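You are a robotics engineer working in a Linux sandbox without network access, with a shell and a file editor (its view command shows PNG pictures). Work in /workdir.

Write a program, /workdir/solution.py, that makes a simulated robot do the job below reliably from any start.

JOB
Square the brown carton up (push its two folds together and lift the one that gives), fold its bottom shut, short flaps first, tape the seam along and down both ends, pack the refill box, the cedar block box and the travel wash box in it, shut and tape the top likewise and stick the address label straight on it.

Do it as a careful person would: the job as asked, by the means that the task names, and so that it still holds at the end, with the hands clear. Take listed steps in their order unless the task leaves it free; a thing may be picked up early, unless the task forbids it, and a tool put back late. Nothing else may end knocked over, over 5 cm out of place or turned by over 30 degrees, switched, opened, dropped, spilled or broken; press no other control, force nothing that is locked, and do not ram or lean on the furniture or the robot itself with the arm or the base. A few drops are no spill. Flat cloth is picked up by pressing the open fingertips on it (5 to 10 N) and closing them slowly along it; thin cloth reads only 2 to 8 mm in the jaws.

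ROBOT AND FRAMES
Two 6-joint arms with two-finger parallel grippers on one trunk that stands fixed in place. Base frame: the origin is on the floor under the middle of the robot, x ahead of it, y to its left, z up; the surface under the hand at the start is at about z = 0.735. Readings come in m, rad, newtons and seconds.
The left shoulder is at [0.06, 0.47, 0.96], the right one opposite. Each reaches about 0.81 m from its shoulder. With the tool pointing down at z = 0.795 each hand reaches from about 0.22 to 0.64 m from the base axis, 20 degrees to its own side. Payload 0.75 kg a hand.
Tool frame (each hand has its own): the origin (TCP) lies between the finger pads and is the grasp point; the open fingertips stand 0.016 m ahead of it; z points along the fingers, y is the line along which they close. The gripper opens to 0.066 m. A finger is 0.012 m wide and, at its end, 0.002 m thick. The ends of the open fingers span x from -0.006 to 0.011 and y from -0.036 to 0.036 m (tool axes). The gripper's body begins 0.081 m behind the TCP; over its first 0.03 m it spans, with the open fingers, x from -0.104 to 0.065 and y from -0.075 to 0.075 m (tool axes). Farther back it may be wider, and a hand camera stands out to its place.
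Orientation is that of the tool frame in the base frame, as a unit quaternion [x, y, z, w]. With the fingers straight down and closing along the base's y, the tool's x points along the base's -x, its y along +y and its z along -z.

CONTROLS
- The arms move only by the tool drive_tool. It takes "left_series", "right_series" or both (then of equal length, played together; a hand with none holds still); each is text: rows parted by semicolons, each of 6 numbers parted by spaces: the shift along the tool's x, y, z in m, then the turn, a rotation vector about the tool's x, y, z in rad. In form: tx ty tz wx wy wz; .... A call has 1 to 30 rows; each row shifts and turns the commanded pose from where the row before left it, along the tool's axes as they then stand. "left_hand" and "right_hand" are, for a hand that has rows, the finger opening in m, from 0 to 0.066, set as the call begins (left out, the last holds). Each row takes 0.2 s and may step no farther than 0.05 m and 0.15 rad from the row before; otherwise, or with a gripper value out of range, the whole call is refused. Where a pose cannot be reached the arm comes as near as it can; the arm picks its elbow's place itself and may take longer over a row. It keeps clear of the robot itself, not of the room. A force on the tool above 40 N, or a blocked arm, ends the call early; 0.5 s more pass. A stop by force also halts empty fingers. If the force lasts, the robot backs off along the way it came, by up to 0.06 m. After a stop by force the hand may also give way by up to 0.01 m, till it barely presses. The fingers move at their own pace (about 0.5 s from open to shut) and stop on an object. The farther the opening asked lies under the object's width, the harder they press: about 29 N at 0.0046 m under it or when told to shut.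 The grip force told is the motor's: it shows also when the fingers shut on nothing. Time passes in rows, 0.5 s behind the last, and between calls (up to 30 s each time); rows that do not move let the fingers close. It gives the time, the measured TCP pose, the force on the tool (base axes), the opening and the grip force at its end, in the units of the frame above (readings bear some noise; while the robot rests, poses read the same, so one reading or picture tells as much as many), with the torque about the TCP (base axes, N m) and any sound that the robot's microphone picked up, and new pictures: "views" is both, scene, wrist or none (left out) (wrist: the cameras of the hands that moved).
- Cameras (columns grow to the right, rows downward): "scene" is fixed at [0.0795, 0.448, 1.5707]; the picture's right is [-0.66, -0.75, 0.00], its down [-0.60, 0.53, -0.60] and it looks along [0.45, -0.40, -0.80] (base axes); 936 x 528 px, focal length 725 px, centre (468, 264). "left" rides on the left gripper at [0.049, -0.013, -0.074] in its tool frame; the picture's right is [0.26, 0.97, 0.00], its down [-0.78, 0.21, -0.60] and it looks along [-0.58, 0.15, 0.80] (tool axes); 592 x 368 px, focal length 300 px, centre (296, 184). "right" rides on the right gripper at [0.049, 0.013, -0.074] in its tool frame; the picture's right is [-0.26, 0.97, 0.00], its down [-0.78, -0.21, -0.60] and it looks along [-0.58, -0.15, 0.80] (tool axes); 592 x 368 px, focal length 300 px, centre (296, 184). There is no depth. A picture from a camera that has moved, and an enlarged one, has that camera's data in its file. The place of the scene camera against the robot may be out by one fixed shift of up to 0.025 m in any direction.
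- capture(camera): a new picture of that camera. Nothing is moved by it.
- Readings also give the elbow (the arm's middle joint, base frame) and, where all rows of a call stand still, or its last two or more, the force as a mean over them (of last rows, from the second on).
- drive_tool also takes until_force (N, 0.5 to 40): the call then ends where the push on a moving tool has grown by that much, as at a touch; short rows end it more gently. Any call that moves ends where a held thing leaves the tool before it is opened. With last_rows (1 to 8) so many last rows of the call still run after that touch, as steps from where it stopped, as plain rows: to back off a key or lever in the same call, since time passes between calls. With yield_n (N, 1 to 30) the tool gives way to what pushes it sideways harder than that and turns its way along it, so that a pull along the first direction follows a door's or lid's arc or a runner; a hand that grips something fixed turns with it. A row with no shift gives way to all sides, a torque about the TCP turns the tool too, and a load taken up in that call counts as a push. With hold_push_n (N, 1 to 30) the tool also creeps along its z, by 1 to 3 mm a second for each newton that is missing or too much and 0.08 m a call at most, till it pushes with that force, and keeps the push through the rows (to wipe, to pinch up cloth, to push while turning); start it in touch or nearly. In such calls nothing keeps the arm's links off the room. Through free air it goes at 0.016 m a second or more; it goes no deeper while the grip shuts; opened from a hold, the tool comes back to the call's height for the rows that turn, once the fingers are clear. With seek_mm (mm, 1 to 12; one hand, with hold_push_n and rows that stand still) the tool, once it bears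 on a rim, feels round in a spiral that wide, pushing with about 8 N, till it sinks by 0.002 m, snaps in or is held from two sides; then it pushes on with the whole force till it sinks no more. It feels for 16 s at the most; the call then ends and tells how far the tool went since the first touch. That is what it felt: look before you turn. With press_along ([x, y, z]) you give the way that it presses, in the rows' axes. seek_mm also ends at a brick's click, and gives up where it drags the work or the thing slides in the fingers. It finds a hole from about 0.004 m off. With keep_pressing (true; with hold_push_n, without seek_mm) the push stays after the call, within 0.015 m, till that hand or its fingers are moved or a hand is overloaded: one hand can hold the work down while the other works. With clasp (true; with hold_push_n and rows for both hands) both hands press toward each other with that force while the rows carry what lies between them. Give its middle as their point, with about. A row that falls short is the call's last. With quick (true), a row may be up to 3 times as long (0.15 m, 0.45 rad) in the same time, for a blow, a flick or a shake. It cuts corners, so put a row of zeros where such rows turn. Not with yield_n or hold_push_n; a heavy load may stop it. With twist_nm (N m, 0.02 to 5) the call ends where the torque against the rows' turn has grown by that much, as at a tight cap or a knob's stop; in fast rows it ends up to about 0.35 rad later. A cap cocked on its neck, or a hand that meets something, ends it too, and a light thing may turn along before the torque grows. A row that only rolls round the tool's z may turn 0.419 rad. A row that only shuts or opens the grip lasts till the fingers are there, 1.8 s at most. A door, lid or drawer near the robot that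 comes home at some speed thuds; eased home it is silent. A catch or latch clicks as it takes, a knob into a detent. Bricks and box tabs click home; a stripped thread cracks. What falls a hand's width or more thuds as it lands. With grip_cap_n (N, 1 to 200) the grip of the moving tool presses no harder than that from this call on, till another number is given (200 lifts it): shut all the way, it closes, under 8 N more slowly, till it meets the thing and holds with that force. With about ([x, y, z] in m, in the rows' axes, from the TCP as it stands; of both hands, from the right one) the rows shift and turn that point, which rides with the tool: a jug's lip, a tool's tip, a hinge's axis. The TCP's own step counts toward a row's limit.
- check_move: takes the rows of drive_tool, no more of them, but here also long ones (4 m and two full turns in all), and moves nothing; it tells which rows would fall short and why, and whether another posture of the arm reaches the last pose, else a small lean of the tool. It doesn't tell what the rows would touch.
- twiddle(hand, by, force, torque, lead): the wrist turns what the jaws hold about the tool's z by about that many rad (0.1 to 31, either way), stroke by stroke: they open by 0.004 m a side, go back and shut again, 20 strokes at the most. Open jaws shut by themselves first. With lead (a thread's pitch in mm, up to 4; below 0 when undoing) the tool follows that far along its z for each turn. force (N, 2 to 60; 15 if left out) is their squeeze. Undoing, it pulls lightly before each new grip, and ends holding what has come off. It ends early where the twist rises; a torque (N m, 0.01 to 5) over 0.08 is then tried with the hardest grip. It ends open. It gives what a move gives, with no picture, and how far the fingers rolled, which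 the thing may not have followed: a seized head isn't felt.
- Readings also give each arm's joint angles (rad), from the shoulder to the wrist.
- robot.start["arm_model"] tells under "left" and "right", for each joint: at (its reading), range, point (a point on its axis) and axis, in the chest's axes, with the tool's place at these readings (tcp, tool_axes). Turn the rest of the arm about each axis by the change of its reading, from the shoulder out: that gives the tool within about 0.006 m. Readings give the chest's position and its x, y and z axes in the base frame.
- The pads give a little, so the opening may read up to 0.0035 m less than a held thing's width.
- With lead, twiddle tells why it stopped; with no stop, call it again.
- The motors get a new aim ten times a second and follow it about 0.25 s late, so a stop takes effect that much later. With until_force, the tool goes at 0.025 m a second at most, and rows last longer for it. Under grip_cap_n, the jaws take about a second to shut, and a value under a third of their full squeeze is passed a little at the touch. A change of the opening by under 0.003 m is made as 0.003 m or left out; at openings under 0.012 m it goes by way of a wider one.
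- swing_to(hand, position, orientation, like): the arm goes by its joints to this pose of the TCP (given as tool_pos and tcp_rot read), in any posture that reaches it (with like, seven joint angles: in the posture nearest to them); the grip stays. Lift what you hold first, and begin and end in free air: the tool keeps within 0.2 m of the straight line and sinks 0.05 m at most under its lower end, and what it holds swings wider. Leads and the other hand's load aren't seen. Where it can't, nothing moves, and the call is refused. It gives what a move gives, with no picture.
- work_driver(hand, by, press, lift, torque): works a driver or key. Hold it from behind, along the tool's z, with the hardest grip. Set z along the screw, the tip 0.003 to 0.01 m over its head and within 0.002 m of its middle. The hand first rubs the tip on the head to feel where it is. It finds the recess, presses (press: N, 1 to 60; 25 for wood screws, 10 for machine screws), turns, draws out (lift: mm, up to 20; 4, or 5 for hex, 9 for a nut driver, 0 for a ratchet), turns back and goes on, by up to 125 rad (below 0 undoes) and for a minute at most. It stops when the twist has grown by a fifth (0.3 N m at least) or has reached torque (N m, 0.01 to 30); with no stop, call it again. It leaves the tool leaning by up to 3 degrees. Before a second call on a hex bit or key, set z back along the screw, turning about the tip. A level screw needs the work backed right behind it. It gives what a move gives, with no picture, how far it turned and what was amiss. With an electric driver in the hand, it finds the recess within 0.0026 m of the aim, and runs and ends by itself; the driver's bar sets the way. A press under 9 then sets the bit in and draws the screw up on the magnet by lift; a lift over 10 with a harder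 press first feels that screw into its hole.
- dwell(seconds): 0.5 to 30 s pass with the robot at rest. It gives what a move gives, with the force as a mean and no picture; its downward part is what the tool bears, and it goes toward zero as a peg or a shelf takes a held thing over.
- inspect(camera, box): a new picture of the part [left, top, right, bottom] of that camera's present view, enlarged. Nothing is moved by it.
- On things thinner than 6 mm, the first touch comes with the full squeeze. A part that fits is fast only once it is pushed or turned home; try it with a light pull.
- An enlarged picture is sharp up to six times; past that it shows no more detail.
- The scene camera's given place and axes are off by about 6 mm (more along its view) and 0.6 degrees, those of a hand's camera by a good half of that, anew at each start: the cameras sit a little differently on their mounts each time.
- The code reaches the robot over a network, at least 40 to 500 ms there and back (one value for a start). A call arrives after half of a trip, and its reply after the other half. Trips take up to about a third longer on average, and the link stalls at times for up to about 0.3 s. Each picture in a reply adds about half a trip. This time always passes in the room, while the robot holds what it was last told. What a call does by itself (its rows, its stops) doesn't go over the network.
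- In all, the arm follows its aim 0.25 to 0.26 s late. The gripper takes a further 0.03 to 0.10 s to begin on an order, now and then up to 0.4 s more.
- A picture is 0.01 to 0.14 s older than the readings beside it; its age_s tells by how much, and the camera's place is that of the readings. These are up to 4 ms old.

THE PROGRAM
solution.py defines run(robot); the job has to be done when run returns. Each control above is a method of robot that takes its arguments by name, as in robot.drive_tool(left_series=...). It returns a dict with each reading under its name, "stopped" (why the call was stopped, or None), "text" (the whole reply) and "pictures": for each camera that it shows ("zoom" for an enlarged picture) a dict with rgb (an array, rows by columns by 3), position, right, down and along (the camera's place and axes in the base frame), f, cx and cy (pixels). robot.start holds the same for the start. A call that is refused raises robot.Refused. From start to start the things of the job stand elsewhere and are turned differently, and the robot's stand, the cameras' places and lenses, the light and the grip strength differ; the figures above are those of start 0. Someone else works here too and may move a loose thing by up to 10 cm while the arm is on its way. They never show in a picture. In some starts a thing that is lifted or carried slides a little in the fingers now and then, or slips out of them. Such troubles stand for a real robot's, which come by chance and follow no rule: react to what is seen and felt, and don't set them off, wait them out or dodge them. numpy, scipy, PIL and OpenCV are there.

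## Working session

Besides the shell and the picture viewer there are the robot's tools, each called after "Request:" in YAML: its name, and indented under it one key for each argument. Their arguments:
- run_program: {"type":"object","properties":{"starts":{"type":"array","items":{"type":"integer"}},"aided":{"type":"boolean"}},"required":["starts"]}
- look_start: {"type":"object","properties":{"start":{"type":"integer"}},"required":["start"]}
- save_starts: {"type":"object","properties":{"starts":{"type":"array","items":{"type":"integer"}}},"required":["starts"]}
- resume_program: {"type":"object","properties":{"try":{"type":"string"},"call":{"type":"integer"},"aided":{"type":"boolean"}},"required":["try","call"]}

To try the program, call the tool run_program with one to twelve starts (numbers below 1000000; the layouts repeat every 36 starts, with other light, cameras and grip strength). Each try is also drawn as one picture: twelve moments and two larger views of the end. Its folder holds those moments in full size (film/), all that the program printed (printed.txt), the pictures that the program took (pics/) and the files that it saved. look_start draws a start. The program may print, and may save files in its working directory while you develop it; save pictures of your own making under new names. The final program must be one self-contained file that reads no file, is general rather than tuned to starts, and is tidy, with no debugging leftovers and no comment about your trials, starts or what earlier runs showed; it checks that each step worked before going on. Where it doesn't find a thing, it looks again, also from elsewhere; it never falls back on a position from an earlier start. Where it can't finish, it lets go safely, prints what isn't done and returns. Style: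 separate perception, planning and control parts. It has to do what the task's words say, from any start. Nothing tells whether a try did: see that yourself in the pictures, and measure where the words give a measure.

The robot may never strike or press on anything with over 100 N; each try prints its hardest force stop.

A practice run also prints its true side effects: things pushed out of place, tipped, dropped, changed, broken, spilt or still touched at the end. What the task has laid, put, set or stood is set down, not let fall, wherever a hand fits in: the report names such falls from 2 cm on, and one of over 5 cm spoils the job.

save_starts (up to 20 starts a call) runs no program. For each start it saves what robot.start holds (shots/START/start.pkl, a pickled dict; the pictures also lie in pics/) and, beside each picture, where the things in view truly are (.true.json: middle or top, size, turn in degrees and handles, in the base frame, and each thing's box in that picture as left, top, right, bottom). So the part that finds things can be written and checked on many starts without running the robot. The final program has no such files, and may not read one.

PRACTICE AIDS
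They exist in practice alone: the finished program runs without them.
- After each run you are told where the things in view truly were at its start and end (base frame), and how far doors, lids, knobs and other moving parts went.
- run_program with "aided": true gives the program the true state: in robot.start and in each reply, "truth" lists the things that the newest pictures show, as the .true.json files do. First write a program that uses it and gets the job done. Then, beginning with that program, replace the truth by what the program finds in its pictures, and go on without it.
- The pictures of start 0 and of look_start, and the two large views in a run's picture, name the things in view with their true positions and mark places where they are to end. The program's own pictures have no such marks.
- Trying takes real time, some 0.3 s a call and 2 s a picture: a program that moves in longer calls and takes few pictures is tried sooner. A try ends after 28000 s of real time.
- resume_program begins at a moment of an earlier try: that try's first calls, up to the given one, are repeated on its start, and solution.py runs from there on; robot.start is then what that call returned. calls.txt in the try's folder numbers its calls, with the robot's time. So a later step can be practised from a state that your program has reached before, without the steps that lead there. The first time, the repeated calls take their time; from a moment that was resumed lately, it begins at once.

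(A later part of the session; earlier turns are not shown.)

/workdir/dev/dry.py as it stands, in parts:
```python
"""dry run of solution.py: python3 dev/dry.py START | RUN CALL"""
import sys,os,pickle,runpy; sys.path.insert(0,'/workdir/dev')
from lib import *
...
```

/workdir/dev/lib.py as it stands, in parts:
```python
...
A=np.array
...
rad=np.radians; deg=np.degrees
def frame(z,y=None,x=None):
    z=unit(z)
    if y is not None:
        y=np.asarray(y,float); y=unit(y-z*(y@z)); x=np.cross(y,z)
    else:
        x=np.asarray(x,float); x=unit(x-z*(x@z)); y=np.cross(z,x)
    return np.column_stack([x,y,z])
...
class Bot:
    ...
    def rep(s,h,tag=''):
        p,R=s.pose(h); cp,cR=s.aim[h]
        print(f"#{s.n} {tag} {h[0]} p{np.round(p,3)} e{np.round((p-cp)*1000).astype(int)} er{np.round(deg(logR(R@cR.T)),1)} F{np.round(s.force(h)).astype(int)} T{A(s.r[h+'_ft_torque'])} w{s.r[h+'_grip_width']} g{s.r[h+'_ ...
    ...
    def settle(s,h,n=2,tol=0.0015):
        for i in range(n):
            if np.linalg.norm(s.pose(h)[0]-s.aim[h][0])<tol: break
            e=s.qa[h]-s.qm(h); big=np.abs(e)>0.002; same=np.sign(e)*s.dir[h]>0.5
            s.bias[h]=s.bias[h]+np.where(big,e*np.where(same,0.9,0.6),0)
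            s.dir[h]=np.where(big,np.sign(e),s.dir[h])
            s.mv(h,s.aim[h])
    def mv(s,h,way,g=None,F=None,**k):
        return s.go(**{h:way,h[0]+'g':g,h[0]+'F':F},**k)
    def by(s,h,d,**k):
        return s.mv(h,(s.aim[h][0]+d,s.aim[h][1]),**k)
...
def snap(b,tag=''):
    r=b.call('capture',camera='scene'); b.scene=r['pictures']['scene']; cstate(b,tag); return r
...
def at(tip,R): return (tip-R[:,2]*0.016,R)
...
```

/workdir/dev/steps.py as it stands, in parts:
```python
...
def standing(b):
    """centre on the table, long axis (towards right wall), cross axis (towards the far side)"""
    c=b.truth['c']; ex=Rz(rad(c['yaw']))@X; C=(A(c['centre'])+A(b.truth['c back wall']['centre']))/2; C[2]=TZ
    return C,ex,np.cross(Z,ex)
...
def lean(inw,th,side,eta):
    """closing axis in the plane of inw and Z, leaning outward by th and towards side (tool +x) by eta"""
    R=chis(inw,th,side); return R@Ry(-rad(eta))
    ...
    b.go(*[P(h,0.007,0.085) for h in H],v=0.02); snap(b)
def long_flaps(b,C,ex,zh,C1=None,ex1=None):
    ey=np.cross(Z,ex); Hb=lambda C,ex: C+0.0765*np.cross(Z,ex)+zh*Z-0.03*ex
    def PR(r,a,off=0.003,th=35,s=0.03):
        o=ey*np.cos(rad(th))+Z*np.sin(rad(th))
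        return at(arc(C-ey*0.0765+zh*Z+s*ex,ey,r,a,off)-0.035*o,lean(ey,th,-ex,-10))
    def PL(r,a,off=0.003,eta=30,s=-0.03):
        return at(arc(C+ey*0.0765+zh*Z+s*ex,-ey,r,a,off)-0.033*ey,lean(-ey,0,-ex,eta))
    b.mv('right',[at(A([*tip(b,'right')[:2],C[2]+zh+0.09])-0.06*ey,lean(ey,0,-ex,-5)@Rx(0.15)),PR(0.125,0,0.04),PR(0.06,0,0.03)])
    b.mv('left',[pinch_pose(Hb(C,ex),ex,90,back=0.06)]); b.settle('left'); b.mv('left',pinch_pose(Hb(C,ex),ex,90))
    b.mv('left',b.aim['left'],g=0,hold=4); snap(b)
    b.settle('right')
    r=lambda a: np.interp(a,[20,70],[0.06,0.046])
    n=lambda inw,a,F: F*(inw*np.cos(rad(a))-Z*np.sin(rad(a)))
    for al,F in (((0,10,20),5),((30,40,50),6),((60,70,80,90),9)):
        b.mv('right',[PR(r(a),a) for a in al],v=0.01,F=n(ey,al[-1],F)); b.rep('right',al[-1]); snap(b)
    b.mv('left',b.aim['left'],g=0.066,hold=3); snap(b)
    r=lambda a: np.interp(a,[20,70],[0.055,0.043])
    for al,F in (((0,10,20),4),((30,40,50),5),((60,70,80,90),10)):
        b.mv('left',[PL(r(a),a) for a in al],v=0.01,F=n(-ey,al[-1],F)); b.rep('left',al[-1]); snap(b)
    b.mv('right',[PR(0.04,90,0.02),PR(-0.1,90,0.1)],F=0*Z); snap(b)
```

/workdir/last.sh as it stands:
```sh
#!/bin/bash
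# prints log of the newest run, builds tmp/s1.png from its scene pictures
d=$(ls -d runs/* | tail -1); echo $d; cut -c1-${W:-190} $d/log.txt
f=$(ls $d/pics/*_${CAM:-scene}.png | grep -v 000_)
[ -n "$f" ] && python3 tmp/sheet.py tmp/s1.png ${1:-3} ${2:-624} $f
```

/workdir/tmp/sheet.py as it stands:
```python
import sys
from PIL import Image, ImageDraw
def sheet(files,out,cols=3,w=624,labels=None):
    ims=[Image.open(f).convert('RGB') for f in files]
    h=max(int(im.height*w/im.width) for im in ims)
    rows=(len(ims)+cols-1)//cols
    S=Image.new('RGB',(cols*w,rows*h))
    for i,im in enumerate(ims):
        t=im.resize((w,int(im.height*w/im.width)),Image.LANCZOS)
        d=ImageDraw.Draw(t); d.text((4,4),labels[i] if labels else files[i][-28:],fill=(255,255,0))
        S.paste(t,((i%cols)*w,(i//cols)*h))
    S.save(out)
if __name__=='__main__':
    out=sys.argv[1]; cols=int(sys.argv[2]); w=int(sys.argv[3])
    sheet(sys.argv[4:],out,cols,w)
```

Request:
resume_program:
  try: "038_start26"
  call: 83
  aided: true

```text
start 26: the program ran to its end; ended at 144 s after 31 calls; force stops 0; side effects: parcel back bottom is still touched; picture: runs/039_start26/film.png
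truly, at the start (base frame, m): brown carton middle [0.435, 0.12, 0.737], turned -90.0 degrees; refill box middle [0.344, 0.383, 0.755], turned -164.0 degrees; brown carton inside top [0.375, 0.12, 0.813], turned -90.0 degrees; cedar block box middle [0.652, 0.31, 0.75], turned 152.0 degrees; travel wash box middle [0.649, 0.154, 0.752], turned -96.0 degrees; address label middle [0.565, -0.275, 0.81], turned -90.0 degrees; brown carton back bottom flap middle [0.331, -0.03, 0.746], turned to 0.0 degrees (shut 90.0, open 0.0); brown carton back wall middle [0.435, -0.03, 0.746], turned to 178.0 degrees (shut 90.0, open 0.0); brown carton front bottom flap middle [0.331, 0.12, 0.737], turned to 0.0 degrees (shut 90.0, open 0.0); brown carton left bottom flap middle [0.335, 0.155, 0.743], turned to 0.0 degrees (shut 90.0, open 0.0); brown carton back top flap middle [0.539, -0.03, 0.746], turned to 0.0 degrees (shut 90.0, open 0.0); brown carton left wall middle [0.435, 0.155, 0.743], turned to 2.0 degrees (shut 90.0, open 0.0); red tape gun middle [0.383, -0.316, 0.764], turned -70.0 degrees; brown carton left top flap middle [0.535, 0.155, 0.743], turned to 0.0 degrees (shut 90.0, open 0.0); brown carton front top flap middle [0.539, 0.12, 0.737], turned to 0.0 degrees (shut 90.0, open 0.0); label feeder middle [0.591, -0.275, 0.772], turned -90.0 degrees
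truly, at the end (base frame, m): brown carton middle [0.316, -0.131, 0.874], turned -30.0 degrees; refill box middle [0.344, 0.383, 0.755], turned -164.0 degrees; brown carton inside top [0.354, -0.066, 0.935], turned -30.0 degrees; cedar block box middle [0.652, 0.31, 0.75], turned 152.0 degrees; travel wash box middle [0.649, 0.154, 0.752], turned -96.0 degrees; address label middle [0.565, -0.275, 0.81], turned -90.0 degrees; brown carton back bottom flap middle [0.393, -0.004, 0.98], turned to 5.3 degrees (shut 90.0, open 0.0); brown carton left bottom flap middle [0.291, -0.029, 0.936], turned to 92.0 degrees (shut 90.0, open 0.0); brown carton back wall middle [0.395, 0.001, 0.876], turned to 90.8 degrees (shut 90.0, open 0.0); brown carton front bottom flap middle [0.33, -0.107, 0.964], turned to 50.4 degrees (shut 90.0, open 0.0); brown carton left wall middle [0.259, -0.009, 0.875], turned to 89.2 degrees (shut 90.0, open 0.0); brown carton right bottom flap middle [0.419, -0.103, 0.936], turned to 90.9 degrees (shut 90.0, open 0.0); brown carton right wall middle [0.453, -0.121, 0.875], turned to 89.2 degrees (shut 90.0, open 0.0); brown carton back top flap middle [0.398, 0.004, 0.773], turned to -3.5 degrees (shut 90.0, open 0.0); brown carton left top flap middle [0.26, -0.007, 0.775], turned to 0.0 degrees (shut 90.0, open 0.0); brown carton front top flap middle [0.322, -0.121, 0.772], turned to 15.5 degrees (shut 90.0, open 0.0)
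truly, parts that move: brown carton back bottom flap turns from 90 (shut) to 0 (open) degrees: 0 at the start, -1.5 to 11 on the way, 5.3 at the end; brown carton back wall turns from 90 (shut) to 0 (open) degrees: 178 at the start, 90.8 to 178 on the way, 90.8 at the end; brown carton front bottom flap turns from 90 (shut) to 0 (open) degrees: 0 at the start, -1.5 to 90.3 on the way, 50.4 at the end; brown carton left bottom flap turns from 90 (shut) to 0 (open) degrees: 0 at the start, 0 to 161.1 on the way, 92 at the end; brown carton back top flap turns from 90 (shut) to 0 (open) degrees: 0 at the start, -3.5 to 6.7 on the way, -3.5 at the end; brown carton left wall turns from 90 (shut) to 0 (open) degrees: 2 at the start, 2 to 89.2 on the way, 89.2 at the end; brown carton left top flap turns from 90 (shut) to 0 (open) degrees: 0 at the start, 0 to 0 on the way, 0 at the end; brown carton front top flap turns from 90 (shut) to 0 (open) degrees: 0 at the start, 0 to 15.5 on the way, 15.5 at the end
```

```bash
cd /workdir && ./last.sh 4 470
```

```text
runs/039_start26
STOP stopped in row 4 (left hand): the held thing left the tool; the commanded pose is now the measured one
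  #86  C[0.314, -0.104, 0.876] y-36.0 t90 bbf=-1.5 bw=91.0 fbf=-1.5 lbf=161.0 lw=89.0 rbf=157.2 rw=89.0
  #89  C[0.313, -0.102, 0.876] y-36.0 t90 bbf=-1.5 bw=91.8 fbf=-1.5 lbf=92.1 lw=88.2 rbf=91.0 rw=88.2
  #96  C[0.311, -0.101, 0.877] y-36.0 t90 bw=92.6 fbf=-1.4 ftf=1.1 lbf=92.0 lw=87.4 rbf=91.0 rw=87.4
#99 20 r p[ 0.331 -0.139  0.994] e[ 2 -1  2] er[ 0.2 -0.4 -0.4] F[-4 -7  1] T[ 0.07 -0.02  0.02] w0.0654 g0 
  #100  C[0.318, -0.097, 0.881] y-35.0 t92 bbf=2.6 btf=2.5 bw=92.6 fbf=9.6 ftf=1.1 lbf=92.0 lw=87.4 rbf=91.0 rw=87.4
#101 50 r p[ 0.342 -0.124  0.972] e[ 1 -2  3] er[ 0.1 -0.5 -0.3] F[-6 -9  4] T[ 0.21 -0.12 -0.03] w0.0654 g0 
  #102  C[0.334, -0.09, 0.876] y-33.0 t90 bbf=3.0 btf=6.7 bw=92.6 fbf=21.0 ftf=0.8 lbf=92.0 lw=87.4 rbf=91.0 rw=87.4
#103 90 r p[ 0.347 -0.113  0.948] e[ 1  2 11] er[ 1.1 -1.1 -0.4] F[-1 -2 16] T[ 0.4  -0.28  0.04] w0.066 g1 
  #104  C[0.339, -0.09, 0.876] y-32.0 t90 bbf=2.9 btf=4.9 bw=92.6 fbf=54.7 lbf=92.0 lw=87.4 rbf=91.0 rw=87.4
  #106  C[0.338, -0.09, 0.876] y-32.0 t90 bbf=1.3 btf=4.0 bw=92.6 fbf=57.0 lbf=92.0 lw=87.4 rbf=91.0 rw=87.4
#107 20 l p[0.351 0.01  1.008] e[6 7 0] er[ 0.8 -0.2  0.9] F[ 1 11  0] T[ 0.07 -0.08 -0.03] w0.066 g0 
  #108  C[0.331, -0.102, 0.876] y-31.0 t86 bbf=10.9 btf=1.0 bw=92.6 fbf=89.7 lbf=92.0 lw=87.4 rbf=91.0 rw=87.4
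#109 50 l p[ 0.341 -0.006  0.993] e[7 5 5] er[ 0.1 -0.5  0.9] F[2 6 8] T[ 0.28 -0.04  0.11] w0.066 g0 
  #110  C[0.324, -0.123, 0.872] y-28.0 t88 bbf=10.4 btf=1.0 bw=92.6 fbf=89.7 lbf=92.0 lw=87.4 rbf=91.0 rw=87.4
#111 90 l p[ 0.345 -0.002  0.962] e[16 16  4] er[ 1.3 -0.7  1.7] F[ 3  4 20] T[1.36 0.9  0.27] w0.066 g0 
  #112  C[0.323, -0.125, 0.872] y-28.0 t88 bbf=3.9 btf=0.7 bw=92.6 fbf=90.3 lbf=92.0 lw=87.4 rbf=90.9 rw=87.4
  #114  C[0.316, -0.131, 0.874] y-30.0 t89 bbf=5.3 btf=-3.5 bw=90.8 fbf=50.4 ftf=15.5 lbf=92.0 lw=89.2 rbf=90.9 rw=89.2
```

```bash
cd /workdir
python3 - <<'EOF'
s=open('/workdir/dev/steps.py').read()
s=s[:s.index('def long_flaps')]
s+='''def end_pinch(C,ex,zh,side,a,eta=60,back=0,over=0.021,r=0.05):
    ey=np.cross(Z,ex); f=Z*np.cos(rad(a))-side*ey*np.sin(rad(a)); e=rad(eta)
    z=np.sin(e)*ex-np.cos(e)*f
    return at(C+side*0.0765*ey+zh*Z-(0.11-over)*ex+r*f-back*z,frame(z,x=f))
def crease(b,C,ex,zh,side,amax=76):
    P=lambda a,back=0: end_pinch(C,ex,zh,side,a,back=back)
    b.mv('left',P(0,0.05),g=0.04); b.settle('left'); b.mv('left',P(0),v=0.02); b.mv('left',P(0),g=0,hold=4); snap(b)
    b.mv('left',[P(a) for a in (10,20,30,40)],w=0.08); b.rep('left'); snap(b)
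    b.mv('left',[P(a) for a in (50,60,70,amax)],w=0.08,hold=8); b.rep('left'); snap(b)
    b.mv('left',[P(a) for a in (65,55,45)],w=0.08); b.mv('left',P(45),g=0.025,hold=2); b.mv('left',P(45,0.06)); snap(b)
def press_pose(C,ex,z,s,eta=30):
    return at(C+z*Z+s*ex,lean(-np.cross(Z,ex),0,-ex,eta))
'''
open('/workdir/dev/steps.py','w').write(s)
EOF
cat > solution.py <<'EOF'
import sys; sys.path.insert(0,'/workdir/dev')
from lib import *
from steps import *
def run(robot):
    b=Bot(robot,('039_start26',89)); zh=0.2065
    C,ex,ey=standing(b)
    b.mv('right',(A([0.36,-0.30,1.08]),b.aim['right'][1]))
    b.by('left',-0.06*ex)
    b.mv('left',end_pinch(C,ex,zh,-1,0,back=0.08))
    crease(b,C,ex,zh,-1)
    C,ex,ey=standing(b)
    b.mv('left',end_pinch(C,ex,zh,1,0,back=0.06))
    crease(b,C,ex,zh,1)
    C,ex,ey=standing(b); b.x['carton']=(C,ex)
    b.mv('left',[press_pose(C,ex,zh+0.08,-0.17,60),press_pose(C,ex,zh+0.08,-0.02)][:0]+[(b.aim['left'][0]+0.04*Z,b.aim['left'][1])],g=0.066)
    R=lambda eta: frame(np.sin(rad(eta))*ex-np.cos(rad(eta))*Z,x=ex)
    b.mv('left',[at(C+(zh+0.08)*Z-0.12*ex,R(45)),at(C+(zh+0.07)*Z-0.02*ex,R(35))]); b.settle('left')
    b.mv('left',at(C+(zh+0.02)*Z-0.02*ex,R(35)),v=0.015,F=-6*Z); snap(b)
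    b.mv('left',at(C+(zh+0.007)*Z-0.02*ex,R(35)),v=0.01,F=-16*Z); b.rep('left'); snap(b)
EOF
python3 dev/dry.py 039_start26 89 2>&1 | tail -1
```

```text
ValueError: limit left [0.2634 0.0017 0.9613] [ 1.1835  0.2562  2.2401 -3.058   0.7552  1.2144]
```

```bash
cd /workdir && ls && cat solution.py
```

```text
dev
last.sh
pics
runs
shots
solution.py
start0
tmp
import sys; sys.path.insert(0,'/workdir/dev')
from lib import *
from steps import *
def run(robot):
    b=Bot(robot,('039_start26',89)); zh=0.2065
    C,ex,ey=standing(b)
    b.mv('right',(A([0.36,-0.30,1.08]),b.aim['right'][1]))
    b.by('left',-0.06*ex)
    b.mv('left',end_pinch(C,ex,zh,-1,0,back=0.08))
    crease(b,C,ex,zh,-1)
    C,ex,ey=standing(b)
    b.mv('left',end_pinch(C,ex,zh,1,0,back=0.06))
    crease(b,C,ex,zh,1)
    C,ex,ey=standing(b); b.x['carton']=(C,ex)
    b.mv('left',[press_pose(C,ex,zh+0.08,-0.17,60),press_pose(C,ex,zh+0.08,-0.02)][:0]+[(b.aim['left'][0]+0.04*Z,b.aim['left'][1])],g=0.066)
    R=lambda eta: frame(np.sin(rad(eta))*ex-np.cos(rad(eta))*Z,x=ex)
    b.mv('left',[at(C+(zh+0.08)*Z-0.12*ex,R(45)),at(C+(zh+0.07)*Z-0.02*ex,R(35))]); b.settle('left')
    b.mv('left',at(C+(zh+0.02)*Z-0.02*ex,R(35)),v=0.015,F=-6*Z); snap(b)
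    b.mv('left',at(C+(zh+0.007)*Z-0.02*ex,R(35)),v=0.01,F=-16*Z); b.rep('left'); snap(b)
```

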